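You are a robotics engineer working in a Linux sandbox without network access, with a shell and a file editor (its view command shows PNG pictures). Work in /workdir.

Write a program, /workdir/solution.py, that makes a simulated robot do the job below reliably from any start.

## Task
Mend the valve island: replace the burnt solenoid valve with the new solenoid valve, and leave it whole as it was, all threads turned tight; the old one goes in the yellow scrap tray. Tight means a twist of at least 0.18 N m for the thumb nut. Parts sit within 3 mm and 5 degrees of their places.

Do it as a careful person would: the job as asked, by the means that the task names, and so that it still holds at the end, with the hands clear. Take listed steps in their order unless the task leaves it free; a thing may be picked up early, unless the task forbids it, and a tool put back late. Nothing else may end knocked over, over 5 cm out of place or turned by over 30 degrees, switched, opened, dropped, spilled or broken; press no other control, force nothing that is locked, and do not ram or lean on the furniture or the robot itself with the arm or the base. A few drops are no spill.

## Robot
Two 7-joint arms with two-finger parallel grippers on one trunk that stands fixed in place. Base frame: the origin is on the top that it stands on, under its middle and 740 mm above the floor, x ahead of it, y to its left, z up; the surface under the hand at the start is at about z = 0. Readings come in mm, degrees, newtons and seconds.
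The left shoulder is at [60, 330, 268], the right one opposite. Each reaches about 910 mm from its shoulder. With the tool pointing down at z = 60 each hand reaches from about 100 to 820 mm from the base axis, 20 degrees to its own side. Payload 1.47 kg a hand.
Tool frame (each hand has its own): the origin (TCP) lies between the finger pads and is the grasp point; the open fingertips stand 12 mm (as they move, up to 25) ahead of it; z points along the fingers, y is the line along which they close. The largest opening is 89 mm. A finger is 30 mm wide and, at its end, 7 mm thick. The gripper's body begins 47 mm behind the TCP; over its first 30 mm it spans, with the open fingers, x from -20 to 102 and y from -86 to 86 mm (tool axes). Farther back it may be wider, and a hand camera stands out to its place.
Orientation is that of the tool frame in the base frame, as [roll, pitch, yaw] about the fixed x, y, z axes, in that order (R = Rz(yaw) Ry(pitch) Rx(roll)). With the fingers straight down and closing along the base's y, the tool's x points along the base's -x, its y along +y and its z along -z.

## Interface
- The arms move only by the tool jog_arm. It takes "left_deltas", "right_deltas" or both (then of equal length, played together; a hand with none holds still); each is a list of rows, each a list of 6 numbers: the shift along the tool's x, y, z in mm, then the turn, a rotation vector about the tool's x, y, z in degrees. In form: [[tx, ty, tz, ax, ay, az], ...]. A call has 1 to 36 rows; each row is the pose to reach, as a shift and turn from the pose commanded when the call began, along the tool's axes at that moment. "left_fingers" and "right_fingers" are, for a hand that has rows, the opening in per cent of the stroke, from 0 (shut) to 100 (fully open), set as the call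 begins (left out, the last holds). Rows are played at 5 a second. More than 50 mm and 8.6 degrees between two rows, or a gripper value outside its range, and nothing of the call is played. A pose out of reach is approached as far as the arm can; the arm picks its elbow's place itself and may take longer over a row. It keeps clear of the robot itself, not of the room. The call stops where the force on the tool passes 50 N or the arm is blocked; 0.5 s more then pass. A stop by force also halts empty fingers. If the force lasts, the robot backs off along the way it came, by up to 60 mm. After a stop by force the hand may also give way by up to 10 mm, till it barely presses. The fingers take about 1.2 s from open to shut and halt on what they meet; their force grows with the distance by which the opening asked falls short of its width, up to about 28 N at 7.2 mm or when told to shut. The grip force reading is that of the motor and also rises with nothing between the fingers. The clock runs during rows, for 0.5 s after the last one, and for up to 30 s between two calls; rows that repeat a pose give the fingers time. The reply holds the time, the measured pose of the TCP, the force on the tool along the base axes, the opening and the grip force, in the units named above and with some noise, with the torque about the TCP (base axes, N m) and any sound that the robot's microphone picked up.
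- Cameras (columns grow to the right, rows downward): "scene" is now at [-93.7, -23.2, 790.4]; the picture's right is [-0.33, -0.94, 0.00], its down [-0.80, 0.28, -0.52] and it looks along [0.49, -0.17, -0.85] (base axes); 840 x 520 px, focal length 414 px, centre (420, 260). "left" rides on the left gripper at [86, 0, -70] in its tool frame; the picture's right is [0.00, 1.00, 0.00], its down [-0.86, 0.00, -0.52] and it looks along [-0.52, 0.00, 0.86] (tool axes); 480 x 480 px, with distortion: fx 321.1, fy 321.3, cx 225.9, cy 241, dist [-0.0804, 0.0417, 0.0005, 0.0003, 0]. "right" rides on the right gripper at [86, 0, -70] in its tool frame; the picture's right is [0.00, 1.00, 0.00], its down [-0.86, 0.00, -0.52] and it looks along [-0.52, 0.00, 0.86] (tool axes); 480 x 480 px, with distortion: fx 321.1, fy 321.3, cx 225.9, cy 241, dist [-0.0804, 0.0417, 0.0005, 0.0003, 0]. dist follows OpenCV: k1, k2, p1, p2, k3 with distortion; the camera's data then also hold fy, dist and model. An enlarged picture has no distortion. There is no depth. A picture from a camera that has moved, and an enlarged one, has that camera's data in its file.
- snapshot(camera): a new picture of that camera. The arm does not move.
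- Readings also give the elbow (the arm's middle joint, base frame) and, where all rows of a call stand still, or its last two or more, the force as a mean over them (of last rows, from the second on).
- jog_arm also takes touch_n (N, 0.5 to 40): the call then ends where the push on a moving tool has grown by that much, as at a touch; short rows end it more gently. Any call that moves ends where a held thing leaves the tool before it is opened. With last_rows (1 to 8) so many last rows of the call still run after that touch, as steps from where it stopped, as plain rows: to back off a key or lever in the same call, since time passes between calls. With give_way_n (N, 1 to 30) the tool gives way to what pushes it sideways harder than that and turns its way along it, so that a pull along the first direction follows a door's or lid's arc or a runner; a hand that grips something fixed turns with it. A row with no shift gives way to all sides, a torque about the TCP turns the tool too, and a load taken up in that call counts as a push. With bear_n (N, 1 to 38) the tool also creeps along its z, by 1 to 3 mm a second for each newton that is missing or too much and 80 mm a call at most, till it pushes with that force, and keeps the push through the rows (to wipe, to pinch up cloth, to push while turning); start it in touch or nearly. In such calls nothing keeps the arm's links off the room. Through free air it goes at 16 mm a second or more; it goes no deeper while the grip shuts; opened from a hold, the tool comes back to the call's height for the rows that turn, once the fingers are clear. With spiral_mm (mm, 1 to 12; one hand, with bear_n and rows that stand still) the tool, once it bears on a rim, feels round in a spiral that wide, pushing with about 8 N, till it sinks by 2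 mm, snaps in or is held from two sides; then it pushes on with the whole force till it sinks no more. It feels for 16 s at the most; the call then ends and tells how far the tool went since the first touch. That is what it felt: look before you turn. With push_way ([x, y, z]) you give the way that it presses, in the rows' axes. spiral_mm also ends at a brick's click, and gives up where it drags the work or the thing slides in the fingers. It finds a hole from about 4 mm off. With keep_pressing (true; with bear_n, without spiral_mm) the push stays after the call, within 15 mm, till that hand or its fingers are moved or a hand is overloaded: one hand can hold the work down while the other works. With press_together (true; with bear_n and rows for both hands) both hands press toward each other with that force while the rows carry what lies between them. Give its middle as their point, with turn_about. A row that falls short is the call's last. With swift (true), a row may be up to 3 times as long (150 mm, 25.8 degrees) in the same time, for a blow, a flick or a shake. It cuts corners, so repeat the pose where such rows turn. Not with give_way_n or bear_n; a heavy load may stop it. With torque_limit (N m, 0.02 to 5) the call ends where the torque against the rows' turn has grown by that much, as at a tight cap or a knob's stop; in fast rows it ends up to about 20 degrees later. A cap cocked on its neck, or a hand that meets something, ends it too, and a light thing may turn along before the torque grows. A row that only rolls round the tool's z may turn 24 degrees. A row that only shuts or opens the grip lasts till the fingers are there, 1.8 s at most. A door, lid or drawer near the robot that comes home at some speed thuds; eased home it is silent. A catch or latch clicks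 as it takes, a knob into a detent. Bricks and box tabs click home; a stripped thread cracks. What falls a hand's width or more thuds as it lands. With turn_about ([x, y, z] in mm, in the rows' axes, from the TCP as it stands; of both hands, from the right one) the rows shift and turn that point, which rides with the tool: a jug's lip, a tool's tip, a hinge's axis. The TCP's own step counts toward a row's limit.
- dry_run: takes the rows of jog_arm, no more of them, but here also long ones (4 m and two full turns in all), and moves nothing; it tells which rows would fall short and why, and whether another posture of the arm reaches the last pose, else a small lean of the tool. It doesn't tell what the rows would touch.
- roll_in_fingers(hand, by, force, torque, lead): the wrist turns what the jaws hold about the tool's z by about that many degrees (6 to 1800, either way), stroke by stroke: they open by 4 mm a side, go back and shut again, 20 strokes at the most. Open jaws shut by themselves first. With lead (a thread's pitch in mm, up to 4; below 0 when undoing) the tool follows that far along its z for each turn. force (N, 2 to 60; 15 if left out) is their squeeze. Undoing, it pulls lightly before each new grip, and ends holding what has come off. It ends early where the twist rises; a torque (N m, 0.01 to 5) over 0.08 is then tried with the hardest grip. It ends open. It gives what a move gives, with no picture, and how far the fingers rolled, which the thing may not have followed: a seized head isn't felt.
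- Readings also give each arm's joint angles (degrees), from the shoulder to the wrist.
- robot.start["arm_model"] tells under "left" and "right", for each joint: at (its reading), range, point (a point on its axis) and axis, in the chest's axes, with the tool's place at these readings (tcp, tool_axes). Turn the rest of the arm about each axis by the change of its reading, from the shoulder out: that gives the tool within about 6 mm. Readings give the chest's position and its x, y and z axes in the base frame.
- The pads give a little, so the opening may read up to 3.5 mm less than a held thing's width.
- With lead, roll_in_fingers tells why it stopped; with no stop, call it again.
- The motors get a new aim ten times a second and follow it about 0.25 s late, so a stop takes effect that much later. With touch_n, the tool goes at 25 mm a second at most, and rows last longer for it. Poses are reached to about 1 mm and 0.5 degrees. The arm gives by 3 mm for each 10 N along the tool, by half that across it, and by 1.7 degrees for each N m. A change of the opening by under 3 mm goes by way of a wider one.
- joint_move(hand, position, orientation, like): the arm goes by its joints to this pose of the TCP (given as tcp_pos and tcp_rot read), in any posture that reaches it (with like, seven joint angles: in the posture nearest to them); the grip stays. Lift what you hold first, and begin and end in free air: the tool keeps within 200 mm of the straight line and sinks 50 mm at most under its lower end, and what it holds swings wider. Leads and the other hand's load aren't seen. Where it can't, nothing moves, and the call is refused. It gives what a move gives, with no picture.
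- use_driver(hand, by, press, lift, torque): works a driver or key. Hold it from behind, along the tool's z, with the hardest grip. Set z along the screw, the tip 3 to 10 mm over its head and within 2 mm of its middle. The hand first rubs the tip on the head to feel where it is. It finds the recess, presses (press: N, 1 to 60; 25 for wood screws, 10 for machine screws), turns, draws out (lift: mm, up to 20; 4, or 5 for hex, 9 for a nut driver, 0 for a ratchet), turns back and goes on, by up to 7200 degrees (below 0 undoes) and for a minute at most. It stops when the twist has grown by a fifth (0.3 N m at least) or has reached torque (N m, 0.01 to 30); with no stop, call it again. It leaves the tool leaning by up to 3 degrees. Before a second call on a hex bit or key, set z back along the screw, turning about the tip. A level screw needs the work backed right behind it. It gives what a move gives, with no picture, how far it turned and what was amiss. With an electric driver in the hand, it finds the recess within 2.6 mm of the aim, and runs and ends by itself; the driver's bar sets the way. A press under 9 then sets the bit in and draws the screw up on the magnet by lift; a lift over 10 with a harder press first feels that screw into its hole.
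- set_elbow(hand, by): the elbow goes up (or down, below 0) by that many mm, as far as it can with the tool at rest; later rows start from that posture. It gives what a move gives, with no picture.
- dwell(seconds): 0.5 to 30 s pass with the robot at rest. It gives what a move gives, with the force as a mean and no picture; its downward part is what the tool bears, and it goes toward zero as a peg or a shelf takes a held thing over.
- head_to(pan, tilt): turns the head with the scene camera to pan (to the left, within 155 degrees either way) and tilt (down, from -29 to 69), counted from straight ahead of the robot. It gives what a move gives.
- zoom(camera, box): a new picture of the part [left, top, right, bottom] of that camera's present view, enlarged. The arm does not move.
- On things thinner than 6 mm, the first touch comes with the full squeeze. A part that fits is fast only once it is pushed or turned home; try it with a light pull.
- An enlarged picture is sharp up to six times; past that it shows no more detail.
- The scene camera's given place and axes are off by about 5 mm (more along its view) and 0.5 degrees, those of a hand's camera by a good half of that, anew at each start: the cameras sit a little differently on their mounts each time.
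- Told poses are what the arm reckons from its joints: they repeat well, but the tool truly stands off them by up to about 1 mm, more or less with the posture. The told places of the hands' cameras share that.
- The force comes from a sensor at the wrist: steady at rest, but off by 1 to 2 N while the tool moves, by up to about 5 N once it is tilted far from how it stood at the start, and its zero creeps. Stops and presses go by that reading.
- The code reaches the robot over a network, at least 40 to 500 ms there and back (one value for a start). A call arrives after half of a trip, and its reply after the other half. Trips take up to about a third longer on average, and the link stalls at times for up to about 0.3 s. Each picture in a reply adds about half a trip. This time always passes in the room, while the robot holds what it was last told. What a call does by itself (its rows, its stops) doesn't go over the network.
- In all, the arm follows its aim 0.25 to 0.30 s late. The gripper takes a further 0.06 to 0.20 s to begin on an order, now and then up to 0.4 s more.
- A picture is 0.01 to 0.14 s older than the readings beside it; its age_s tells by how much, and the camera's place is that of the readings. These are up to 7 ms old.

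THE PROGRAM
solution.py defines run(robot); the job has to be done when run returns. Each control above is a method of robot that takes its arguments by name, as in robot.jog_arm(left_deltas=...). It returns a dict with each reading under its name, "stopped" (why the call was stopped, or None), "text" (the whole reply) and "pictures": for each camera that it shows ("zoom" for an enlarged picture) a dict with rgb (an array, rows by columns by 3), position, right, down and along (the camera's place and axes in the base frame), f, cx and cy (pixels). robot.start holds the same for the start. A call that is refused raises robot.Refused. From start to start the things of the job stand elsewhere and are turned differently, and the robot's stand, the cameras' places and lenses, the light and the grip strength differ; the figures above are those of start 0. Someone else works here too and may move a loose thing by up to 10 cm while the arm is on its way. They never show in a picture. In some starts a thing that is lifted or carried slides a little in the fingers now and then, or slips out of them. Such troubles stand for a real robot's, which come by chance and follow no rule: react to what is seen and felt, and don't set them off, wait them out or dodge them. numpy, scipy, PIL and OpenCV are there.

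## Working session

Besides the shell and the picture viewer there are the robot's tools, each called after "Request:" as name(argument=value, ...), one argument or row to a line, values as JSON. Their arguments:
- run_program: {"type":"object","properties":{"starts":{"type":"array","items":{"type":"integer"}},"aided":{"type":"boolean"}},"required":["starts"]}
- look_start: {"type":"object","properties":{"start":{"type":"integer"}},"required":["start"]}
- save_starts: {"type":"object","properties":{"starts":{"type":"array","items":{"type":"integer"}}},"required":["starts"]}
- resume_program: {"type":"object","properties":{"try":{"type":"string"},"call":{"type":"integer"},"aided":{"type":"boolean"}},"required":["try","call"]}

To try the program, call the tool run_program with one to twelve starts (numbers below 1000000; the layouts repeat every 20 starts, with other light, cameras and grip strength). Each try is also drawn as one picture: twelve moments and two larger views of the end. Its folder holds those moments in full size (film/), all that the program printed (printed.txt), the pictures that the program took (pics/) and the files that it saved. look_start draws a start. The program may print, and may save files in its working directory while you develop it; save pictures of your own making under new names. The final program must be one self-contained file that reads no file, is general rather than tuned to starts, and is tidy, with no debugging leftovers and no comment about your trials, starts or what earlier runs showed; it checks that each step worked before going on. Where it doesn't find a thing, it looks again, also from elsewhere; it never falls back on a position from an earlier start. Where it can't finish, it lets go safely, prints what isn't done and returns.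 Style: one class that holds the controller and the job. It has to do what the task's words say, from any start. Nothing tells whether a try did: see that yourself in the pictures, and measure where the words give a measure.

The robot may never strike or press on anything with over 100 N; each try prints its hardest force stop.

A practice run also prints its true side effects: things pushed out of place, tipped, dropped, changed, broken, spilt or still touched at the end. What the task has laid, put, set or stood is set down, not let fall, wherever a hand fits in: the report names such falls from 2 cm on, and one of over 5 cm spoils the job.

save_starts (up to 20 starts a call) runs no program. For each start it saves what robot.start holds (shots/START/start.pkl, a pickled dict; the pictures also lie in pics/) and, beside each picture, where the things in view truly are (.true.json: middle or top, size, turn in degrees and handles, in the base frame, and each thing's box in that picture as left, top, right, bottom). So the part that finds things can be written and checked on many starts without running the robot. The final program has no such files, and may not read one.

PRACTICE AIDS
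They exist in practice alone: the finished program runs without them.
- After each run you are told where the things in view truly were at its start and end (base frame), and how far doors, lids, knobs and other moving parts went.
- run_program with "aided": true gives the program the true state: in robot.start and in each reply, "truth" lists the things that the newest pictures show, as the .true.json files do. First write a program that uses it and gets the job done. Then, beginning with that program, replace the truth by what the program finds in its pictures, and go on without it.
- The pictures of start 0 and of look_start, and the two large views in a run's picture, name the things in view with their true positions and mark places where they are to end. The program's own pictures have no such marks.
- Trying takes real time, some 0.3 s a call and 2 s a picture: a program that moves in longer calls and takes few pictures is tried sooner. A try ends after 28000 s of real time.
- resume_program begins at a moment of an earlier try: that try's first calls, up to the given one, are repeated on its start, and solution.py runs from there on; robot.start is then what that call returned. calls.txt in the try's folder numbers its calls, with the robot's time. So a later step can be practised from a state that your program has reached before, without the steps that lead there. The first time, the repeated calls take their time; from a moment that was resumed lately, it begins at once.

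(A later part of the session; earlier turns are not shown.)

```bash
cd /workdir && cat src/c_vision.py
```

```text
    # ------------------------------------------------------------------ seeing

    @staticmethod
    def lens(picture):
        return {"f": picture["f"], "centre": np.array([picture["cx"], picture["cy"]]),
                "size": np.array(picture["rgb"].shape[1::-1])}

    def carrier(self, camera):
        return self.tool(camera) if camera in HANDS else np.eye(4)

    def note_camera(self, camera, picture):
        pose = frame(*picture["position"])
        axes = np.transpose([picture["right"], picture["down"], picture["along"]])
        pose[:3, :3] = Rotation.from_matrix(axes).as_matrix()
        self.lenses[camera], self.mount[camera] = self.lens(picture), inv(self.carrier(camera)) @ pose

    def make_view(self, picture, camera):
        """A picture with its camera's pose, its colour channels and the fingers in it."""
        rgb = cv2.GaussianBlur(picture["rgb"].astype(np.float32), (0, 0), 1.0)
        tint = rgb / (rgb.mean(2, keepdims=True) + 1)
        greyish = np.ptp(tint, axis=2) < 0.45
        if greyish.mean() > 0.1:
            rgb /= np.maximum(np.median(tint[greyish], axis=0), 0.5)
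        r, g, b = rgb.transpose(2, 0, 1)
        top = rgb.max(2) + 20
        light = np.log(rgb.mean(2) + 15)
        light = (light - np.median(light)) / 0.5
        channels = np.dstack([(np.minimum(r, g) - b) / top / 0.3, (r - np.maximum(g, b)) / top / 0.4,
                              (b - np.maximum(r, (r + g) / 2)) / top / 0.3, light])
        channels[..., :3] = np.maximum(channels[..., :3], 0)
        view = {**self.lens(picture), "camera": self.carrier(camera) @ self.mount[camera],
                "channels": channels.astype(np.float32), "hiding": []}
        if camera in HANDS:
            half = self.read("opening", camera) / 2
            tip = tip_reach(2 * half)
            fingers = [((-16, half, tip - 44), (16, half + 8, tip + 1)), ((-11, half, -60), (11, half + 15, tip - 9)),
                       ((-12, half, -60), (12, half + 50, tip - 38))]
            view["hiding"] = [(self.tool(camera) @ side, np.array(box, float))
                              for side in (np.eye(4), frame(rz=180)) for box in fingers]
        return view

    @staticmethod
    def project(view, points):
        """The pixels of points that are given in the camera's frame."""
        return view["centre"] + view["f"] * points[..., :2] / np.maximum(points[..., 2:], 1.0)

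    @staticmethod
    def cast(view, pixels, height):
        """Where the rays through these pixels come down to a height."""
        flat = (np.asarray(pixels, float) - view["centre"]) / view["f"]
        rays = np.concatenate([flat, np.ones_like(flat[..., :1])], -1) @ view["camera"][:3, :3].T
        eye = view["camera"][:3, 3]
        return eye + rays * (height - eye[2]) / np.minimum(rays[..., 2:], -1e-3)

    @staticmethod
    def sample(view, pixels):
        """The channels at these pixels."""
        flat = pixels.reshape(-1, 2).astype(np.float32)
        count = len(flat)
        flat = np.resize(flat, (count // 512 + 1, 512, 2))
        values = cv2.remap(view["channels"], flat, None, cv2.INTER_LINEAR, borderMode=cv2.BORDER_REPLICATE)
        return values.reshape(-1, 4)[:count].reshape(*pixels.shape[:-1], 4)

    @staticmethod
    def in_picture(view, pixels, margin=3):
        return np.all((pixels > margin) & (pixels < view["size"] - 1 - margin), axis=-1)

    @staticmethod
    def behind(points, eye, box):
        """Which of the points a box hides from the eye, all in the box's frame."""
        way = eye - points
        way[np.abs(way) < 1e-9] = 1e-9
        ends = (box[:, None] - points) / way
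        return np.maximum(ends.min(0).max(1), 0) < np.minimum(ends.max(0).min(1), 1)

    def outline(self, view, shape, pose):
        """Visible points on the outlines of a shape's marks, with their outward normals and hues."""
        to_camera = inv(view["camera"]) @ pose
        found = []
        for index, (hue, points, _) in enumerate(shape):
            seen = apply(to_camera, points)
            if seen[:, 2].min() < 15:
                continue
            pixels = self.project(view, seen)
            hull = cv2.convexHull(pixels.astype(np.float32), returnPoints=False)[:, 0]
            sides = pixels[np.roll(hull, -1)] - pixels[hull]
            lengths = np.maximum(norm(sides, axis=1), 1e-6)
            count = int(np.clip(lengths.sum() / 8, 12, 64))
            dues = np.minimum(lengths, lengths.sum() / 8)
            along = (np.arange(count) + 0.5) * dues.sum() / count
            side = np.searchsorted(np.cumsum(dues), along)
            share = ((along - np.cumsum(dues)[side]) / dues[side] + 1)[:, None]
            places = points[hull[side]] * (1 - share) + points[np.roll(hull, -1)[side]] * share
            normals = sides[side][:, ::-1] * [1, -1] / lengths[side, None]
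            found.append(np.c_[places, normals, np.full(count, hue), np.full(count, index)])
        found = np.vstack(found + [np.zeros((0, 7))])
        places = found[:, :3]
        keep = self.in_picture(view, self.project(view, apply(to_camera, places)))
        for index, (_, points, solid) in enumerate(shape):
            if solid:
                box = np.array([points.min(0) + 0.6, points.max(0) - 0.6])
                keep &= (found[:, 6] == index) | ~self.behind(places, inv(to_camera)[:3, 3], box)
        for place, box in view["hiding"]:
            keep &= ~self.behind(apply(inv(place) @ pose, places), apply(inv(place), view["camera"][:3, 3]), box)
        return places[keep], found[keep, 3:5], found[keep, 5].astype(int)

    def edges(self, view, shape, pose, reach):
        """For each outline point the best edge within reach (mm) of it, and how clear that edge is."""
        places, normals, hues = self.outline(view, shape, pose)
        seen = apply(inv(view["camera"]) @ pose, places)
        pixels = self.project(view, seen)
        scale = view["f"] / seen[:, 2]
        steps = np.linspace(-1, 1, 41)
        offsets = steps * np.maximum(reach * scale, 2.0)[:, None]
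        gap = np.maximum(2.0, 0.15 * reach * scale)[:, None]
        inner, outer = (self.sample(view, pixels[:, None] + normals[:, None] * (offsets + sign * gap)[..., None])
                        for sign in (-1, 1))
        drop = inner - outer
        drop = np.dstack([drop, -drop[..., LIGHT], norm(drop * [0.7, 0.7, 0.7, 1.5], axis=2)])
        drop = drop[np.arange(len(hues)), :, hues]
        strength = np.tanh(np.maximum(drop, 0) / 0.8) * np.exp(-0.7 * steps ** 2)
        peak = strength.argmax(1)
        near = np.abs(offsets - np.take_along_axis(offsets, peak[:, None], 1)) <= 1.5 * gap
        weights = near * np.maximum(drop - 0.6 * np.take_along_axis(drop, peak[:, None], 1), 0) + 1e-9
        offset = (weights * offsets).sum(1) / weights.sum(1)
        return {"places": places, "normals": normals, "hues": hues, "scale": scale, "miss": offset / scale,
                "pixels": pixels + normals * offset[:, None],
                "clear": np.clip(np.take_along_axis(drop, peak[:, None], 1)[:, 0] / 0.3, 0, 1)}

    def fit(self, views, shape, model, spread, reaches):
        """Fit model(x, view) -> (pose of the shape, pose of the camera) to the edges in the views.

        spread is how far each of x is expected to lie from zero. Returns x and the share
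        of the outline that the pictures bear out.
        """
        spread = np.array(spread, float)
        x = np.zeros(len(spread))

        def measure(reach):
            poses = [model(x, view) for view in views]
            return [self.edges({**view, "camera": camera}, shape, pose, reach)
                    for view, (pose, camera) in zip(views, poses)]

        def misfit(x, found, soft):
            rows = []
            for view, edge in zip(views, found):
                pose, camera = model(x, view)
                gap = self.project(view, apply(inv(camera) @ pose, edge["places"])) - edge["pixels"]
                gap = (gap * edge["normals"]).sum(1) / edge["scale"] / soft
                rows.append(edge["clear"] * np.sign(gap) * np.sqrt(np.log1p(gap ** 2)))
            return np.concatenate(rows + [x / spread])

        for reach in reaches:
            x = least_squares(misfit, x, args=(measure(reach), reach / 4), x_scale=spread, max_nfev=12).x
        found = measure(1.5 * reaches[-1])
        borne = np.concatenate([edge["clear"] * (np.abs(edge["miss"]) < 0.8 * reaches[-1]) for edge in found])
        return x, borne.sum() / (len(borne) + 10)

    def fit_pose(self, views, shape, guess, axes, spread, reaches):
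        """Refine a pose by shifts along and turns about the given axes; one with no spread is left out."""
        free = np.flatnonzero(spread)

        def model(x, view):
            return axes @ frame(*x @ np.eye(6)[free]) @ inv(axes) @ guess, view["camera"]

        x, score = self.fit(views, shape, model, np.array(spread)[free], reaches)
        return model(x, views[0])[0], score

    def fit_flat(self, views, shape, guesses, reaches):
        """Refine poses of a shape that may only have been pushed and turned on its support. The best comes first."""
        fits = [self.fit_pose(views, shape, guess, frame(*guess[:3, 3]), (10, 10, 0, 0, 0, 10), reaches)
                for guess in guesses]
        return sorted(fits, key=lambda fit: -fit[1])

    @staticmethod
    def patches(view, hue):
        """The patches of a hue, as (middle, number of pixels)."""
        _, _, stats, middles = cv2.connectedComponentsWithStats((view["channels"][..., hue] > 0.55).astype(np.uint8))
        return [(middle, count) for middle, count in zip(middles[1:], stats[1:, 4]) if count >= 6]

    def guesses(self, view, shape, rest, around, radius, count):
        """The likeliest poses of a resting shape: one of its coloured marks is laid on a patch of that hue."""
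        shape = moved(shape, rest)
        foot = corners(shape)[:, 2].min()
        marks = [(hue, points) for hue, points, _ in shape if hue != ANY and points[:, 2].mean() > foot + 4.5]
        probes = []
        for hue, points in marks:
            middle = points.mean(0)
            spokes = (points - middle)[::max(1, len(points) // 12)]
            outside = spokes * [1, 1, 0] * (1 + 7 / np.maximum(norm(spokes[:, :2], axis=1, keepdims=True), 1))
            weight = np.sqrt(np.ptp(points, axis=0).max()) * (1.0 if hue <= BLUE else 0.3)
            probes.append((hue, middle + np.array([0.4 * spokes, 0.8 * spokes, outside]), weight))
        anchors = [(hue, points.mean(0), np.prod(np.sort(np.ptp(points, axis=0))[1:]))
                   for hue, points in marks if hue <= BLUE]
        turns = np.arange(0, 360, 1.5)
        spins = Rotation.from_euler("z", turns[:, None], degrees=True).as_matrix()
        ranked = []
        for hue, middle, size in anchors:
            for pixel, pixel_count in self.patches(view, hue) if size > max(size for *_, size in anchors) / 3 else []:
                place = self.cast(view, pixel, middle[2])
                area = pixel_count * (apply(inv(view["camera"]), place)[2] / view["f"]) ** 2
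                if not 0.15 < area / size < 3 or norm((place - around)[:2]) > radius + norm(middle[:2]):
                    continue
                origins = place - spins @ middle
                score = np.zeros(len(turns))
                for kind, spots, weight in probes:
                    spots = origins[:, None, None] + np.einsum("tij,knj->tkni", spins, spots)
                    pixels = self.project(view, apply(inv(view["camera"]), spots))
                    value = self.sample(view, pixels)[..., min(kind, LIGHT)] * (-1 if kind == DARK else 1)
                    value = np.where(self.in_picture(view, pixels), np.clip(value, 0, 1), 0.2)
                    score += weight * value.mean(2) @ [0.5, 0.5, -0.7]
                score[norm((origins - around)[:, :2], axis=1) > radius] = -1
                for _ in range(4):
                    best = score.argmax()
                    if score[best] > 0:
                        ranked.append((score[best], frame(*origins[best], rz=turns[best]) @ rest))
                    score[np.abs(wrap(turns - turns[best])) < 25] = -1
        kept = []
        for _, pose in sorted(ranked, key=lambda entry: -entry[0]):
            if len(kept) < count and all(norm(unframe(inv(other) @ pose)) > 6 for other in kept):
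                kept.append(pose)
        return kept
```

```bash
cd /workdir && cat src/d_find.py
```

```text
    def look(self, name=None, pose=None, margin=12.0, camera=None):
        """A new view from the hand in use or from the head: enlarged round a thing, if one is named."""
        camera = camera or self.hand
        lens = self.lenses[camera]
        box = np.r_[0, 0, lens["size"]]
        if name:
            seen = apply(inv(self.carrier(camera) @ self.mount[camera]) @ pose, corners(SHAPES[name]))
            pixels = np.clip(self.project(lens, seen), 0, lens["size"])
            half = np.ptp(pixels, axis=0).max() / 2 + margin * lens["f"] / max(seen[:, 2].mean(), 50)
            half = np.clip(half, 45, lens["size"].min() / 2)
            middle = np.clip((pixels.min(0) + pixels.max(0)) / 2, half, lens["size"] - half)
            box = np.r_[middle - half, middle + half]
        reply = self.call("zoom", camera=camera, box=[int(edge) for edge in box])
        view = self.make_view(reply["pictures"]["zoom"], camera)
        if self.held and name != self.held:
            view["hiding"] += [(self.tool() @ self.grip, box + [[-1], [1]]) for box in SOLIDS[self.held]]
        if "manifold" in self.lies:
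            view["hiding"].append((self.island, SOLIDS["manifold"][0] + [[1], [-1]]))
        return view

    # ------------------------------------------------------------------ finding

    def seated(self, name, pose):
        """Whether a part that lies so is in its seat, or on the way into it."""
        if name not in self.homes:
            return False
        offset = inv(self.homes[name]) @ pose
        return norm(offset[:2, 3]) < 4 and -3 < offset[2, 3] < GRIPS[name][2] - 2 and tilt(offset) < 10

    def plausible(self, name, pose):
        """Whether a thing can lie so: in its seat, or where no other one is, and on the table or on something level."""
        points = apply(pose, corners(SHAPES[name]))
        others = [other for other in self.lies if other != name]
        borne = name == "island" or points[:, 2].min() < 6 or any(
            self.gaps(points, other).min() < 20 for other in others if other != "leaflet")
        middle = points.mean(0)
        free = all(self.gaps((points + middle) / 2 if other in SLOTS else middle, other).min() > 2 for other in others)
        return self.seated(name, pose) or borne and free

    def explained(self, name, view, pose):
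        """Whether the line of sight through a guess of a thing meets another one, which it may well show instead."""
        eye, middle = view["camera"][:3, 3], apply(pose, corners(SHAPES[name]).mean(0))
        end = eye + (middle - eye) * eye[2] / max(eye[2] - middle[2], 1)
        return any(self.gaps(np.linspace(eye, end, 150), other).min() < 3 for other in self.lies if other != name)

    def conjectures(self, name, view, rests, around, radius, count):
        return [guess for rest in rests for guess in self.guesses(view, SHAPES[name], rest, around, radius, count)
                if self.plausible(name, guess)]

    @staticmethod
    def propped(name, pose):
        """By how much a part's corners stand off the nearest way of lying flat on the table."""
        return min(np.abs(apply(pose - rest, corners(SHAPES[name]))[:, 2]).max() for rest in RESTS[name])

    def identify(self, name, views, rests, guess, finest):
        """The pose of a thing near a guess that the views bear out best, and how well. Lying flat is the likelier."""
        shape = SHAPES[name]
        reaches = (25, 20, 12, 6, 4) if name == "tray" else (10, 5, 2.5, finest)
        guesses = [pose for view in views[:2]
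                   for pose in self.conjectures(name, view, rests, guess[:3, 3], 60, 2 if rests[1:] else 4)]
        if rests[1:] and name in self.homes and norm((guess - self.homes[name])[:2, 3]) < 60:
            guesses += [raised(self.homes[name], by) for by in range(0, GRIPS[name][2] + 1, 5)]
        fits = self.fit_flat(views, shape, [guess] + guesses, reaches)
        if rests[1:]:
            askew = [self.fit_pose(views, shape, pose, pose @ frame(*corners(shape).mean(0)), (8,) * 6, (10,) + reaches)
                     for pose, _ in fits[:5]]
            fits = ([(pose, score - (0.07 if self.propped(name, pose) > 3 else 0.25)) for pose, score in askew]
                    + [(pose, score) for pose, score in fits if self.propped(name, pose) < 0.1])
        return max(fits, key=lambda fit: fit[1] * self.plausible(name, fit[0]))

    def recognise(self, name, camera, rests=(np.eye(4),), near=None, wrong=()):
        """Look for a thing, and closer at each likely place but the wrong ones. Returns its pose, or None."""
        view = self.look(camera=camera)
        guesses = self.conjectures(name, view, rests, self.island[:3, 3], 1000, 60)
        if near is not None:
            guesses.sort(key=lambda guess: norm((guess - near)[:2, 3]) + 1000 * self.explained(name, view, guess))
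        tried = list(wrong)
        for guess in guesses:
            if len(tried) < len(wrong) + 6 and all(norm((guess - other)[:3, 3]) > 35 for other in tried):
                tried.append(guess)
                pose, score = self.identify(name, [self.look(name, guess, 40, camera)], rests, guess,
                                            1.8 if camera == "scene" else 1.2)
                if score > (0.35 if name == "island" else LIKELY) and self.plausible(name, pose):
                    return pose
        return None

    def stations(self, place, height, leans):
        """Poses from which the hand's camera looks down on a place, each from another side."""
        for heading in (0, 120, -120, 60, -60, 180):
            spot = frame(*place[:3, 3] * [1, 1, 0.5], rz=self.azimuth(place) + heading)
            poses = [spot @ frame(ry=-lean) @ frame(z=height) @ DOWN for lean in leans]
            yield from itertools.islice((pose for pose in poses if self.room(pose) > 15), 1)

    def examine(self, name, rests, guess):
        """Look at a part from several sides to see how it lies. Returns its pose, or None if it is not that part."""
        views = []
        for station in self.stations(guess, 210 if name in LONG else 160, (-10, 10, 35)):
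            if len(views) < 3 and self.reach(station):
                views.append(self.look(name, guess, 25))
        if len(views) < 2:
            return guess
        pose, score = self.identify(name, views, rests, guess, 1.0)
        return pose if score > LIKELY else None

    def viewpoints(self, place):
        """Bring cameras to bear on a place and then on all of the table, naming each when it is ready."""
        if place is not None:
            for station in itertools.islice(self.stations(place, 230, (10, -20, 35)), 3):
                if self.reach(station):
                    yield self.hand
        yield "scene"
        for turn in (0, -50, 50, -100, 100):
            if self.overlook(turn):
                yield self.hand
        self.park(self.hand)
        yield from self.head_round()

    def head_round(self):
        """Turn the head from side to side, beginning where it is, naming its camera each time it is ready."""
        yield "scene"
        for pan in (0, -50, 50, 100, -100):
            self.call("head_to", pan=pan, tilt=58)
            self.note_camera("scene", self.call("snapshot", camera="scene")["pictures"]["scene"])
            yield "scene"

    def overlook(self, turn):
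        """Hold the hand's camera high over the table, so far round from the island. Tells whether that is possible."""
        pose = frame(*self.base(), rz=self.azimuth(self.island) + turn) @ frame(330, 0, 310, ry=-20) @ DOWN
        return self.room(pose) > 20 and self.reach(pose)

    def search(self, name):
        """Find a thing that is not where it was thought to be, or whose place is not known yet."""
        self.use(self.worker)
        last, wrong = self.lies.get(name), []
        rests = [raised(rest, level) for level in LEVELS for rest in RESTS[name]] if name in RESTS else [np.eye(4)]
        for camera in self.viewpoints(last):
            guess = self.recognise(name, camera, rests, last, wrong)
            if guess is None:
                continue
            pose = self.examine(name, rests, guess) if name in RESTS else guess
            if pose is not None:
                if name == "bar" and pose[:3, 0] @ last[:3, 0] < 0:     # it is alike from both ends
                    pose = pose @ frame(rz=180)
                if name in NUTS:        # it is round, so its x may as well be level, or stay as it was
                    way = np.cross(pose[:3, 2], (0, 0, 1)) if abs(pose[2, 2]) < 0.9 else last[:3, 0]
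                    pose = pose @ frame(rz=bearing(way @ pose[:3, :3]))
                self.lies[name] = pose
                return
            wrong.append(guess)
        raise RuntimeError(f"the {name} is nowhere to be seen")

    def find_island(self):
        for camera in self.head_round():
            pose = self.recognise("island", camera)
            if pose is not None:
                return self.set_island(pose)
        raise RuntimeError("the valve island is nowhere to be seen")

    def set_island(self, pose):
        self.island = self.lies["manifold"] = pose
        self.homes = {name: pose @ home for name, home in HOMES.items()}
        self.lies.update(self.homes)

    def find_leaflet(self, view):
        """Find the leaflet that leans behind the island, by its light face against the table."""
        across, up = np.linspace(-200, 200, 14), np.linspace(15, 150, 5)
        rim = np.vstack([np.c_[across, 0 * across, 0 * across, 0 * across, 0 * across, -np.ones(14)]]
                        + [np.c_[0 * up + 210 * side, 0 * up, up, 0 * up + side, 0 * up, 0 * up] for side in (-1, 1)])
        pairs = np.array([rim[:, :3] - 8 * rim[:, 3:], rim[:, :3] + 8 * rim[:, 3:]])
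        leans = [frame(rz=turn) @ frame(rx=-27) for turn in range(-30, 31, 3)]
        places = np.array(list(itertools.product(range(-300, 301, 10), range(90, 301, 10), [0])))
        points = np.array([apply(lean, pairs) for lean in leans])[:, None] + places[:, None, None]
        pixels = self.project(view, apply(inv(view["camera"]) @ self.island, points))
        light = self.sample(view, pixels)[..., LIGHT]
        contrast = np.clip(light[:, :, 0] - light[:, :, 1], -0.3, 0.8).mean(2)
        turn, place = np.unravel_index(contrast.argmax(), contrast.shape)
        if contrast.max() > 0.3:
            guess = self.island @ frame(*places[place]) @ leans[turn]
            self.lies["leaflet"] = self.fit_flat([view], SHAPES["leaflet"], [guess], (12, 8))[0][0]

    def note_table(self, view):
        """Mark the cells that look like the table round the island as bare."""
        seen = apply(inv(view["camera"]), self.cells)
        pixels = self.project(view, seen)
        shown = self.in_picture(view, pixels) & (seen[..., 2] > 50)
        colour = self.sample(view, pixels)
        known = shown & (self.bare if self.bare.any() else np.abs(self.gaps(self.cells, "manifold") - 70) < 40)
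        if known.sum() > 30:
            self.bare |= shown & np.all(np.abs(colour - np.median(colour[known], axis=0)) < [0.3, 0.3, 0.3, 0.6], axis=-1)

    def inspect_island(self):
        """Views of the island from several sides, and those in which it was found with its pose there."""
        stations = [(180, -10, 29, 200, "bridge"), (180, 0, 29, 135, "bridge"), (180, -112, 0, 150, NUTS[0]),
                    (90, 0, 20, 190, "bridge"), (-90, 0, 38, 190, "bridge"),
                    (0, 112, 0, 150, NUTS[1]), (0, 0, 29, 135, "bridge"), (0, 10, 29, 200, "bridge")]
        views, sightings = [], []
        for heading, x, y, z, name in stations:
            station = self.island @ frame(x, y, z, rz=heading) @ DOWN
            if self.room(station) < 8 or not self.reach(station):
                continue
            views.append(self.look(name, self.homes[name], 16 if sightings else 30))
            if name == "bridge":
                guesses = [self.island] + self.guesses(views[-1], SHAPES["island"], np.eye(4), self.island[:3, 3], 70, 2)
                pose, score = self.fit_flat(views[-1:], SHAPES["island"], guesses, (10, 6, 3, 1.5))[0]
                if score > LIKELY:
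                    sightings.append((views[-1], pose))
                    self.set_island(frame(*(pose - self.island)[:3, 3] / len(sightings)) @ self.island
                                    if sightings[1:] else pose)
        return views, sightings

    def calibrate(self):
        """Work out the island's pose and the hand camera's true place from views of the island."""
        views, sightings = self.inspect_island()
        spread, spots = np.array([3, 3, 3, 0.3, 0.3, 0.3, 10, 10, 3]), block((-60, 0, 80), (60, 30, 90))

        def model(x, view):
            return self.island @ frame(x[6], x[7], rz=x[8]), view["camera"] @ frame(*x[:6])

        def pixels(view, pose, camera):
            return self.project(view, apply(inv(camera) @ pose, spots)).ravel() * 150 / view["f"]

        def misfit(x):
            return np.concatenate([pixels(view, *model(x, view)) - pixels(view, pose, view["camera"])
                                   for view, pose in sightings] + [x / spread])

        rough = least_squares(misfit, 0 * spread, loss="soft_l1").x
        x, score = self.fit(views, SHAPES["island"], lambda x, view: model(x + rough, view), spread,
                            (4, 2.5, 1.5, 0.8, 0.8)) if len(sightings) > 2 else (0, 0)
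        if score < 0.7:
            raise RuntimeError("the valve island cannot be measured")
        self.mount[self.hand] = self.mount[self.hand] @ frame(*(x + rough)[:6])
        self.set_island(model(x + rough, views[0])[0])

    def survey(self):
        """Learn where everything is."""
        for hand in HANDS:
            self.park(hand)
        self.find_island()
        self.hand = self.worker = min(HANDS, key=lambda hand: norm(self.base(hand) - self.island[:3, 3]))
        grid = np.mgrid[-600:601:10, -380:161:10, 0:1][..., 0].transpose(1, 2, 0)
        self.cells, self.bare = apply(self.island, grid), np.zeros(grid.shape[:2], bool)
        view = self.look(camera="scene")
        self.find_leaflet(view)
        self.note_table(view)
        for name in ("new valve", "tray"):
            pose = self.recognise(name, "scene")
            if pose is not None:
                self.lies[name] = pose
        glimpsed = self.island
        self.calibrate()
        shift = frame(*(self.island - glimpsed)[:3, 3])
        self.mount["scene"] = shift @ self.mount["scene"]
        self.cells = apply(shift, self.cells)
        self.lies.update({name: shift @ self.lies[name] for name in ("leaflet", "new valve", "tray") if name in self.lies})
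        for turn in (-45, 45):
            if self.overlook(turn):
                self.note_table(self.look())
        for name in ("new valve", "tray"):
            if name not in self.lies:
                self.search(name)

    def find_burnt_valve(self):
        """Find the one valve in the row that is not blue, and its seat."""
        self.use(self.worker)
        tops = np.array([[(x + dx, y, 58) for dx in (-5, 0, 5) for y in (-12, -4, 4, 12)] for x in SLOTS.values()])
        for heading, x in ((0, 0), (180, 0), (0, 30), (180, -30)):
            if not self.reach(self.island @ frame(x, 5, 150, rz=heading) @ DOWN):
                continue
            view = self.look("valve row", self.island)
            row = self.fit_pose([view], SHAPES["valve row"], self.island, self.island, (1, 1, 0, 0, 0, 0), (4, 2.5, 1.5, 0.8))[0]
            blue = np.median(self.sample(view, self.project(view, apply(inv(view["camera"]) @ row, tops)))[..., BLUE], axis=1)
            if np.sum(blue < 0.4 * np.median(blue)) == 1:
                slot = list(SLOTS)[blue.argmin()]
                del self.lies[slot]
                self.lies["burnt valve"] = self.homes["burnt valve"] = self.homes["new valve"] = row @ HOMES[slot]
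                return
        raise RuntimeError("no valve looks burnt")
```

```bash
cd /workdir && cat src/b_motion.py
```

```text
    # ------------------------------------------------------------------ moving

    def call(self, control, **arguments):
        reply = getattr(self.robot, control)(**arguments)
        self.reading.update(reply)
        return reply

    def read(self, name, hand=None):
        return np.array(self.reading[f"{hand or self.hand}_{name}"], float)

    def tool(self, hand=None):
        """The measured pose of a hand."""
        pose = frame(*self.read("tcp_pos", hand))
        pose[:3, :3] = Rotation.from_euler("xyz", self.read("tcp_rot", hand), degrees=True).as_matrix()
        return pose

    def rows(self, poses):
        return {self.hand + "_deltas": [unframe(inv(self.aim[self.hand]) @ pose).tolist() for pose in poses]}

    def play(self, poses, opening=None, **options):
        """Take the tool through these poses, with the fingers at an opening. Tells whether it got to the last."""
        if opening is not None:
            options[self.hand + "_fingers"] = float(np.clip((opening + 0.6) / 0.9, 0, 100)) if opening else 0
        for first in range(0, len(poses), 36):
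            part = poses[first:first + 36]
            reply = self.call("jog_arm", **self.rows(part), **options)
            short = reply["stopped"] or "out of reach" in reply["text"]
            self.aim[self.hand] = self.tool() if short or "bear_n" in options else part[-1]
            self.check_held()
            if short:
                return False
        return True

    def line(self, goal, step=40.0):
        start = self.aim[self.hand]
        way = unframe(inv(start) @ goal)
        count = int(max(norm(way[:3]) / step, norm(way[3:]) / 8)) + 1
        return [start @ frame(*way * share) for share in np.arange(1, count + 1) / count]

    def move(self, goal, step=40.0, opening=None):
        """Go straight to a pose through free air. Tells whether the arm reaches it."""
        there = self.play(self.line(goal, step) + [goal], opening)
        if self.reading["stopped"]:
            raise InterruptedError("The hand met something on its way.")
        return there

    def feel(self, by, force, step=2.0):
        """Go up or down until the push has grown by a force. Tells whether it has."""
        start = self.aim[self.hand]
        goal = backed(start, by)
        if self.play(self.line(goal, step) + [goal], touch_n=force):
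            return False
        self.aim[self.hand] = backed(start, (self.tool() - start)[:3, 3] @ (goal - start)[:3, 3] / by)
        return True

    def weigh(self, pose):
        """Go to a pose close by, and tell the upward force on the tool at rest there."""
        self.play(self.line(pose, 2.0) + [pose] * 3)
        return self.read("ft_force")[2]

    def fingers(self, opening):
        self.play([self.aim[self.hand]], opening)

    def check_held(self):
        stop = str(self.reading.get("stopped"))
        if self.held and ("left the tool" in stop or self.read("opening") < max(self.width - 5, self.width / 2)):
            name, self.held = self.held, None
            self.lies[name] = landed(SHAPES[name], self.tool() @ self.grip)
            raise InterruptedError(f"The {name} slipped out of the fingers.")

    def ways(self, start, angles, goal):
        """The clear ways from a pose and its posture to a goal, lowest first: straight up, by the joints, straight down.

        Each is given as the poses before and after the move by the joints, and the posture after it.
        """
        final = self.posture(self.hand, goal)
        for height in (0, 70, 95, 115, 135, 160, 200, 260, 340, 450) if final is not None else ():
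            first, last = (raised(pose, max(0.0, height - pose[2, 3])) for pose in (start, goal))
            ends = self.posture(self.hand, first, angles), self.posture(self.hand, last)
            if (ends[0] is not None and ends[1] is not None
                    and all(self.clearance_in_passing(turn) > (12 if self.held else 6) for turn in np.linspace(*ends, 16))
                    and all(self.clearance_from_robot(self.hand, turn) > 0
                            for turn in np.linspace(ends, (angles, final), 6, endpoint=False).reshape(-1, 7))):
                yield first, last, ends[1]

    def reach(self, goal, detours=(0.5, 0, 1)):
        """Go to a pose by a clear way, if need be with a detour high in front of the arm. Tells whether there is one."""
        start = self.aim[self.hand]
        for first, last, angles in self.ways(start, self.read("joint angles"), goal):
            if (first[2, 3] <= self.aim[self.hand][2, 3] or self.move(first)) and self.swing(last, angles):
                return last[2, 3] <= goal[2, 3] or self.move(goal)
        for share in detours:
            azimuth = self.azimuth(start) + share * wrap(self.azimuth(goal) - self.azimuth(start))
            hub = frame(*self.base(), rz=azimuth) @ frame(310, 0, 220) @ DOWN
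            if self.room(hub) > 12 and any(self.ways(hub, self.posture(self.hand, hub), goal)) and self.reach(hub, ()):
                return self.reach(goal, ())
        return False

    def travel(self, goal):
        if not self.reach(goal):
            raise RuntimeError("there is no clear way for the arm")

    def swing(self, goal, angles):
        """Go to a pose by the joints. Tells whether the robot takes that order."""
        turn = Rotation.from_matrix(goal[:3, :3]).as_euler("xyz", degrees=True)
        try:
            reply = self.call("joint_move", hand=self.hand, position=goal[:3, 3].tolist(),
                              orientation=turn.tolist(), like=angles.tolist())
        except self.robot.Refused:
            return False
        self.aim[self.hand] = self.tool() if reply["stopped"] else goal
        self.check_held()
        if reply["stopped"]:
            raise InterruptedError("The hand met something on its way.")
        return True

    def park(self, hand):
        """Draw a hand up high toward the place where it began, out of the way and out of the head's view."""
        self.hand = hand
        way = (self.robot.start[hand + "_tcp_pos"] - self.base()) * [1, 1, 0]
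        goal = frame(*self.base() + 280 * way / norm(way) + [0, 0, 590])
        if self.lies:
            self.travel(goal @ frame(rz=bearing(way)) @ DOWN)
        else:
            goal[:3, :3] = self.aim[hand][:3, :3]
            self.move(goal, 48)

    # ------------------------------------------------------------------ the arms and the room around them

    def base(self, hand=None):
        return np.array(self.robot.start["arm_model"][hand or self.hand]["point"][0]) * [1, 1, 0]

    def azimuth(self, pose, hand=None):
        return bearing(pose[:3, 3] - self.base(hand))

    def links(self, hand, angles):
        """The tool's pose, and each joint's place and axis, at these joint angles."""
        arm = self.robot.start["arm_model"][hand]
        pose = frame(*self.robot.start["chest position"])
        places, axes = [], []
        for place, axis, turn in zip(np.array(arm["point"]), np.array(arm["axis"]), angles - arm["at"]):
            places.append(apply(pose, place))
            axes.append(pose[:3, :3] @ axis)
            spin = frame(0, 0, 0, *axis * turn)
            spin[:3, 3] = place - spin[:3, :3] @ place
            pose = pose @ spin
        tool = frame(*arm["tcp"])
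        tool[:3, :3] = np.transpose(arm["tool_axes"])
        return pose @ tool, np.array(places), np.array(axes)

    def posture(self, hand, goal, near=None):
        """Joint angles that reach a pose, or None: those nearest to some given ones, else with the elbow on top."""
        arm = self.robot.start["arm_model"][hand]
        sense, azimuth = np.sign(arm["axis"][0][2]), self.azimuth(goal @ frame(z=-200), hand)
        angles = near
        if near is None:
            angles = np.array([sense * azimuth, -20, 0, 130, 0, 70, sense * wrap(azimuth - bearing(goal[:3, 0]))])
        for _ in range(40):
            tool, places, axes = self.links(hand, angles)
            error = np.r_[(goal - tool)[:3, 3] / 200, np.radians(unframe(goal @ inv(tool))[3:])]
            if norm(error) < 2e-3:
                low, high = np.transpose(arm["range"])
                turned = near is None and abs(angles[6]) > WRIST_TURN + 4
                return None if turned or np.any(angles < low + 2) or np.any(angles > high - 2) else angles
            slopes = np.vstack([np.cross(axes, tool[:3, 3] - places).T / 200, axes.T])
            slopes[:, 2] *= near is not None
            step = slopes.T @ np.linalg.solve(slopes @ slopes.T + 1e-4 * np.eye(6), error)
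            angles = angles + np.degrees(step) * min(1.0, 0.3 / np.abs(step).max())
        return None

    def bulk(self, hand, angles, spheres):
        """Spheres that cover an arm: its column, its links, and these ones that ride on the tool."""
        tool, places, axes = self.links(hand, angles)
        shoulder, elbow, wrist = places[1], places[3], places[4]
        column = np.vstack([beads(self.base(hand), shoulder, 55), beads(shoulder, shoulder - 80 * axes[1], 55, 2)])
        links = np.vstack([beads(shoulder - 40 * axes[1], elbow, 62), beads(elbow, wrist, 55, 7)])
        return column, links, np.c_[apply(tool, spheres[:, :3]), spheres[:, 3]]

    def gaps(self, points, name):
        """How far each point is from a thing."""
        local = apply(inv(self.lies[name]), points)[..., None, :]
        return norm(local - np.clip(local, SOLIDS[name][:, 0], SOLIDS[name][:, 1]), axis=-1).min(-1)

    def clearance_from_robot(self, hand, angles, spheres=gripper(89)):
        """How near an arm with these spheres on its tool comes to the other arm, the head's stand or its own column."""
        other = OTHER[hand]
        column, links, riders = self.bulk(hand, angles, spheres)
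        robot = np.vstack([*self.bulk(other, self.read("joint angles", other), gripper(self.read("opening", other))),
                           beads((0, 0, 25), (0, 0, 115), 47, 3),
                           beads((0, 0, 120), self.mount["scene"][:3, 3], 22, 20)])
        return min((norm(mine[:, None, :3] - theirs[:, :3], axis=2) - mine[:, 3:] - theirs[:, 3]).min()
                   for mine, theirs in ((np.vstack([links, riders]), robot), (riders, column)))

    def clearance(self, hand, angles, spheres, without=None):
        """How near such an arm comes to the things, all but one, or to the rest of the robot."""
        arm = np.vstack(self.bulk(hand, angles, spheres)[1:])
        gaps = [(self.gaps(arm[:, :3], name) - arm[:, 3]).min() for name in self.lies if name != without]
        return min(gaps + [self.clearance_from_robot(hand, angles, spheres)])

    def clearance_in_passing(self, angles):
        """The clearance of the arm in use with what it holds, also from the table."""
        spheres = gripper(self.read("opening"))
        if self.held:
            spheres = np.vstack([spheres, np.pad(apply(self.grip, extent(self.held)), ((0, 0), (0, 1)))])
        return min(self.clearance(self.hand, angles, spheres), lowest(self.links(self.hand, angles)[0], spheres))

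    def room(self, pose):
        """The clearance of the arm in use with the tool passing a pose; far below zero if it cannot get there."""
        angles = self.posture(self.hand, pose)
        return -999.0 if angles is None else self.clearance_in_passing(angles)

    def room_to_grip(self, hand, pose, opening, name):
        """The clearance of an arm that has its open fingers round a part."""
        angles = self.posture(hand, pose)
        return -999.0 if angles is None else self.clearance(hand, angles, gripper(opening), name)
```

```bash
cd /workdir && sed -n 1,260p src/e_job.py
```

```text
    # ------------------------------------------------------------------ choosing a grip

    @staticmethod
    def upright_hold(name, turn, lean=0):
        """The tool's pose in a part's frame for its usual grip: turned about the upright, and leaning with the camera up."""
        return frame(z=GRIPS[name][0] - 14, rz=turn) @ frame(ry=-lean) @ frame(z=14) @ DOWN

    @staticmethod
    def spare_depth(tool, opening):
        """How far the tool may go on along its fingers before the hand is about to touch the table."""
        return (lowest(tool, gripper(opening)) - 1.5) / -tool[2, 2] if tool[2, 2] < -0.45 else -999.0

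    @staticmethod
    def pinched(name, hold):
        """From where to where a part reaches between the pads, with the fingertips at a pose in its frame."""
        pads = apply(hold, np.mgrid[-15:16:3, 0:1, -40:1:4].reshape(3, -1).T)[:, None]
        low, high, across = SOLIDS[name][:, 0], SOLIDS[name][:, 1], np.abs(hold[:3, 1]) > 0.5
        between = np.all((pads > low) & (pads < high) | across, axis=2).any(0)
        reach = (SOLIDS[name][between | (np.arange(len(low)) == 0)] - hold[:3, 3]) @ hold[:3, 1]
        return reach.min(), reach.max()

    def holds(self, name, pose):
        """Ways to hold a part that lies so: (cost, the tool's pose in the part's frame, width, is it the usual grip).

        The other grips cost the more, the less they bite and the more tipped they have to leave the part.
        """
        leans = (0, 8, -8, 15) if name in VALVES else (0,)
        for turn, lean in itertools.product(range(0, 360, 90 if name in NUTS else 180), leans):
            hold = self.upright_hold(name, turn, lean)
            if tilt(pose) < 35 and self.spare_depth(pose @ hold, GRIPS[name][1]) > -1:
                yield abs(lean) / 8, hold, GRIPS[name][1], True
        middle = frame(*SOLIDS[name][0].mean(0)) @ max(FACES, key=lambda face: (pose @ face)[2, 2])
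        offsets = [(along, 0) for along in (-55, 55, 0)] if name in LONG else [(0, shift) for shift in range(-9, 10, 3)]
        for turn, lean, (along, shift) in itertools.product(range(0, 360, 90), range(-30, 61, 15), offsets):
            tips = middle @ frame(rz=turn) @ frame(along, ry=-lean) @ frame(shift) @ DOWN
            low, high = self.pinched(name, tips @ frame(z=3))
            width = high - low
            hold = tips @ frame(y=(low + high) / 2, z=-tip_reach(width))
            for rest in sorted(RESTS[name], key=tilt) if width < 60 else []:
                most = min(10, self.spare_depth(pose @ hold, width), self.spare_depth(rest @ hold, width))
                for depth in np.arange(most, -3, -5):
                    cost = 10 + tilt(rest) / 4 - min(depth, 15 - abs(shift), 6) - depth / 10 + abs(lean) / 15
                    yield cost + 5 * (name in LONG and not along), hold @ frame(z=depth), width, False
                if most > -3:
                    break

    def grasps(self, name, hands, failed=()):
        """The ways in which these hands can take a loose part, best first, but none near a pose that has failed.

        Each is (hand, hold, width, how much wider to open, can the part be fitted as so held).
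        """
        pose, queue = self.lies[name], []
        for (cost, hold, width, usual), hand in itertools.product(self.holds(name, pose), hands):
            fit = usual and hand == self.worker and (
                name in NUTS or self.posture(hand, self.homes[name] @ hold) is not None)
            if not fit:
                cost += 15 + norm(pose[:3, 3] - self.base(hand)) / 100 + 5 * (hand != self.worker)
            queue.append((cost, len(queue), None, hand, hold, width, fit))
        heapq.heapify(queue)
        while queue:
            cost, index, room, hand, hold, width, fit = heapq.heappop(queue)
            if room is not None:
                yield hand, hold, width, 10 + min(room, 12), fit
            elif (all(norm(unframe(inv(tool) @ pose @ hold)) > 20 for tool in failed)
                  and (room := self.room_to_grip(hand, pose @ hold, width + 10, name)) > 0):
                heapq.heappush(queue, (cost + max(0, 12 - room), index, room, hand, hold, width, fit))

    # ------------------------------------------------------------------ handling

    def use(self, hand):
        """Go on with a hand; the one used till now is parked if it is the other."""
        if hand != self.hand:
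            self.park(self.hand)
            self.hand = hand

    def approach(self, name, failed):
        """Bring a hand over a loose part, for the best grip that it can get to. Returns that way to take it, or None."""
        for hand, hold, width, gap, fit in itertools.islice(self.grasps(name, HANDS, failed), 40):
            hover = backed(self.lies[name] @ hold, HOVER)
            if self.room_to_grip(hand, hover, 89, name) > 6:
                self.use(hand)
                if self.reach(hover):
                    return hold, width, gap, fit
        return None

    def nudge(self, name):
        """Draw a part out into the open, with the shut fingertips pressing lightly on top of it."""
        def openness(shift):
            points = apply(self.lies[name], extent(name)) + shift
            return min([norm(points[:, :2], axis=1).min() - 100]
                       + [self.gaps(points, other).min() for other in self.lies if other != name])

        shifts = [apply(frame(rz=turn), [length, 0, 0]) for turn in range(0, 360, 30) for length in (15, 30, 45)]
        shift = max(shifts, key=lambda shift: openness(shift) + openness(shift / 2))
        body = apply(self.lies[name], SHAPES[name][name == "bar"][1])
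        top = frame(*body[:, :2].mean(0) + 4 * shift[:2] / norm(shift), body[:, 2].max())
        tools = [(hand, top @ frame(rz=turn) @ frame(ry=-lean) @ frame(z=tip_reach(0)) @ DOWN)
                 for hand in (self.worker, OTHER[self.worker]) for lean in (0, -25, 25) for turn in range(0, 360, 30)]
        rooms = [min(10, *(self.room_to_grip(hand, frame(*way) @ tool, 0, name) for way in (0 * shift, shift)))
                 for hand, tool in tools]
        for room, (hand, tool) in sorted(zip(rooms, tools), key=lambda entry: -entry[0]):
            if room > 0:
                self.use(hand)
                self.fingers(0)
                if self.reach(backed(tool, HOVER)):
                    if self.feel(8 - HOVER, 3, 5) or self.feel(-16, 2):
                        self.play(self.line(frame(*shift) @ self.aim[hand], 3), bear_n=4)
                    self.move(backed(self.aim[hand], HOVER))
                    return self.fingers(89)
        raise RuntimeError(f"no hand can get at the {name}")

    def close_on(self, name, hold, width, gap):
        """From above, go down round a part and grip it. Tells whether it is held."""
        grasp = self.lies[name] @ hold
        self.move(backed(grasp, HOVER), opening=width + gap)
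        if not self.feel(-HOVER, 6, 5):
            self.fingers(0)
            if abs(self.read("opening") - width) < 3.6:
                del self.lies[name]
                self.note_held(name, width, grasp, hold)
                return True
            self.fingers(width + gap)
        self.move(backed(grasp, HOVER))
        return False

    def note_held(self, name, width, grasp, hold):
        """The fingers centre a part, but along their faces it stays where it was."""
        offset = unframe(inv(self.tool()) @ grasp) * [1, 0, 1, 0, 1, 0]
        self.held, self.width = name, width
        self.grip = self.seems = frame(*offset) @ inv(hold)
        view = self.look(name, self.tool() @ self.grip, 15)
        seems, score = self.sight(view, 1 if self.hand == self.worker else 4, self.grip)
        if score > LIKELY:
            self.seems = seems

    def pick(self, name):
        """Take a loose part up. Tells whether it can be fitted as it is held."""
        points, failed = corners(SHAPES[name]), []
        for _ in range(12):
            way = self.approach(name, failed)
            if way is None:
                self.nudge(name)
                failed.clear()
            else:
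                believed = self.lies[name]
                view = self.look(name, believed, 25)
                pose, score = self.fit_flat([view], SHAPES[name], [believed], (12, 8, 4, 2.5, 1.5, 0.8))[0]
                if score > LIKELY:
                    self.lies[name] = pose
                    if norm(apply(pose, points) - apply(believed, points), axis=1).max() > 9:
                        continue
                    if self.close_on(name, *way[:3]):
                        self.move(backed(self.aim[self.hand], 25))
                        return way[3]
                failed.append(self.lies[name] @ way[0])
            self.search(name)
        raise RuntimeError(f"the {name} cannot be gripped")

    def sight(self, view, scale, start):
        """The held part's pose in the tool's frame as a view shows it, and how well, if it is so many mm off a start."""
        tool = self.tool()
        reaches = [reach for reach in (12, 8, 4, 2.5, 1.5, 0.8) if reach <= 3 * scale]
        pose, score = self.fit_pose([view], SHAPES[self.held], tool @ start, tool @ PADS,
                                    np.array([0.5, 0.5, 1, 0, 0.8, 0]) * scale, reaches)
        shift = unframe(inv(tool @ PADS) @ pose @ inv(start) @ PADS) * [1, 0, 1, 0, 1, 0]
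        return PADS @ frame(*shift) @ inv(PADS) @ start, score

    def regard(self):
        """Look at the held part, and allow for it if it has slid in the fingers."""
        view = self.look(self.held, self.tool() @ self.grip, 15)
        sights = [self.sight(view, scale, self.seems) for scale in (1, 4)]
        if max(score for _, score in sights) < LIKELY + 0.1:
            view = self.look(self.held, self.tool() @ frame(z=20) @ self.grip, 40)
            sights += [self.sight(view, 4, PADS @ frame(z=z, ry=ry) @ inv(PADS) @ self.seems)
                       for z in range(0, 41, 10) for ry in range(-45, 46, 15)]
        seems, score = max(sights, key=lambda sight: sight[1] + 0.1 * (sight is sights[0]))
        before, after = (apply(inv(self.mount[self.hand]) @ pose, corners(SHAPES[self.held])) for pose in (self.seems, seems))
        if score > LIKELY and np.median(norm(np.cross(before, after), axis=1) / norm(before, axis=1)) > 0.7:
            slide = seems @ inv(self.seems)
            self.grip, self.seems = slide @ self.grip, seems
            if norm(unframe(inv(PADS) @ slide @ PADS)) > 10:
                raise InterruptedError(f"The {self.held} has slid far in the fingers.")

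    def height_over(self, pose):
        return (self.tool() @ self.grip)[2, 3] - pose[2, 3]

    def release(self, gap, pose):
        """Open the fingers, and draw them up off the part, which lies at a pose."""
        name, self.held = self.held, None
        self.lies[name] = pose
        self.fingers(self.width + gap)
        self.move(backed(self.aim[self.hand], HOVER))

    def set_down(self, pose, leeway=8.0):
        """Lay the held part at a pose, by touch. Tells whether it could be reached, and was free within a leeway."""
        if not self.reach(raised(pose, 40) @ inv(self.grip)):
            return False
        self.regard()
        self.move(raised(pose, 40) @ inv(self.grip))
        if not (self.feel(-26, 5, 5) or self.feel(-24, 3)) or self.height_over(pose) > leeway:
            self.move(raised(self.aim[self.hand], 15))
            return False
        self.release(12, pose)
        return True

    def best_rest(self):
        """The most upright way in which the part can be laid down as it is held."""
        return max(RESTS[self.held], key=lambda rest: min(self.spare_depth(rest @ inv(self.grip), self.width), -4) - tilt(rest) / 90)

    def bare_places(self, name):
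        """Places with enough bare table round them for a part that lies along the island, nearest first."""
        free = self.bare.copy()
        for other in self.lies:
            free &= self.gaps(self.cells, other) > (35 if other == "new valve" else 5)
        length = np.ptp(corners(SHAPES[name]), axis=0).max()
        size = (np.array([length, 20 if name in LONG else length]) + 50) // 20 * 2 + 1
        free = cv2.erode(free.astype(np.uint8), np.ones(size.astype(int), np.uint8), borderValue=0) > 0
        places = self.cells[free & (norm(self.cells - self.base(self.worker), axis=-1) > 235)]
        return places[np.argsort(norm(places - self.tool()[:3, 3], axis=1))]

    def put_aside(self):
        """Lay the held part, as upright as may be, at the nearest place where the working hand can take it again."""
        name, rest = self.held, self.best_rest()
        holds = sorted(self.holds(name, rest), key=lambda hold: hold[0])[:2]
        yaws = bearing(self.island[:3, 0]) + np.array((0, 180) if name in LONG else (0, 180, 90, 270, 45, 135, 225, 315))
        tried = []
        for place, yaw in itertools.product(self.bare_places(name)[::3], yaws):
            pose = frame(*place, rz=yaw) @ rest
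            if (len(tried) < 5 and all(norm(place - other) > 50 for other in tried)
                    and self.room_to_grip(self.hand, pose @ inv(self.grip), self.width + 14, name) > 18
                    and any(self.room_to_grip(self.worker, pose @ hold, width + 14, name) > 18 for _, hold, width, _ in holds)):
                if self.set_down(pose, 8 + 8 * len(tried)):
                    return
                tried.append(place)
        raise RuntimeError(f"there is no room for the {name}")

    def pass_over(self):
        """Let the other hand take the part from the one that holds it still. Tells whether it has."""
        name, giver, grip, held_width = self.held, self.hand, self.grip, self.width
        self.held, self.lies[name], self.hand = None, self.tool() @ grip, OTHER[giver]
        for _, hold, width, _, _ in itertools.islice(self.grasps(name, [self.hand]), 3):
            if self.reach(backed(self.lies[name] @ hold, HOVER)) and self.close_on(name, hold, width, 26):
                pose, self.hand, self.width, taken_width = self.tool() @ self.grip, giver, held_width, self.width
                self.release(26, pose)
                self.use(OTHER[giver])
                self.held, self.width = name, taken_width
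                del self.lies[name]
                return True
        self.use(giver)
        self.held = name
        del self.lies[name]
        return False

    def hand_over(self):
        """Roll the held bridge or bar a quarter turn toward upright, by way of the other hand."""
        name, rest = self.held, self.best_rest()
        roll = np.degrees(np.arctan2(rest[2, 1], rest[2, 2]))
        toward = np.sign(self.base()[1])
        for x, z, y, yaw in itertools.product((330, 260, 400), (130, 190), (0, -80, 80), (0, 180, 30, 210, -30, 150)):
```

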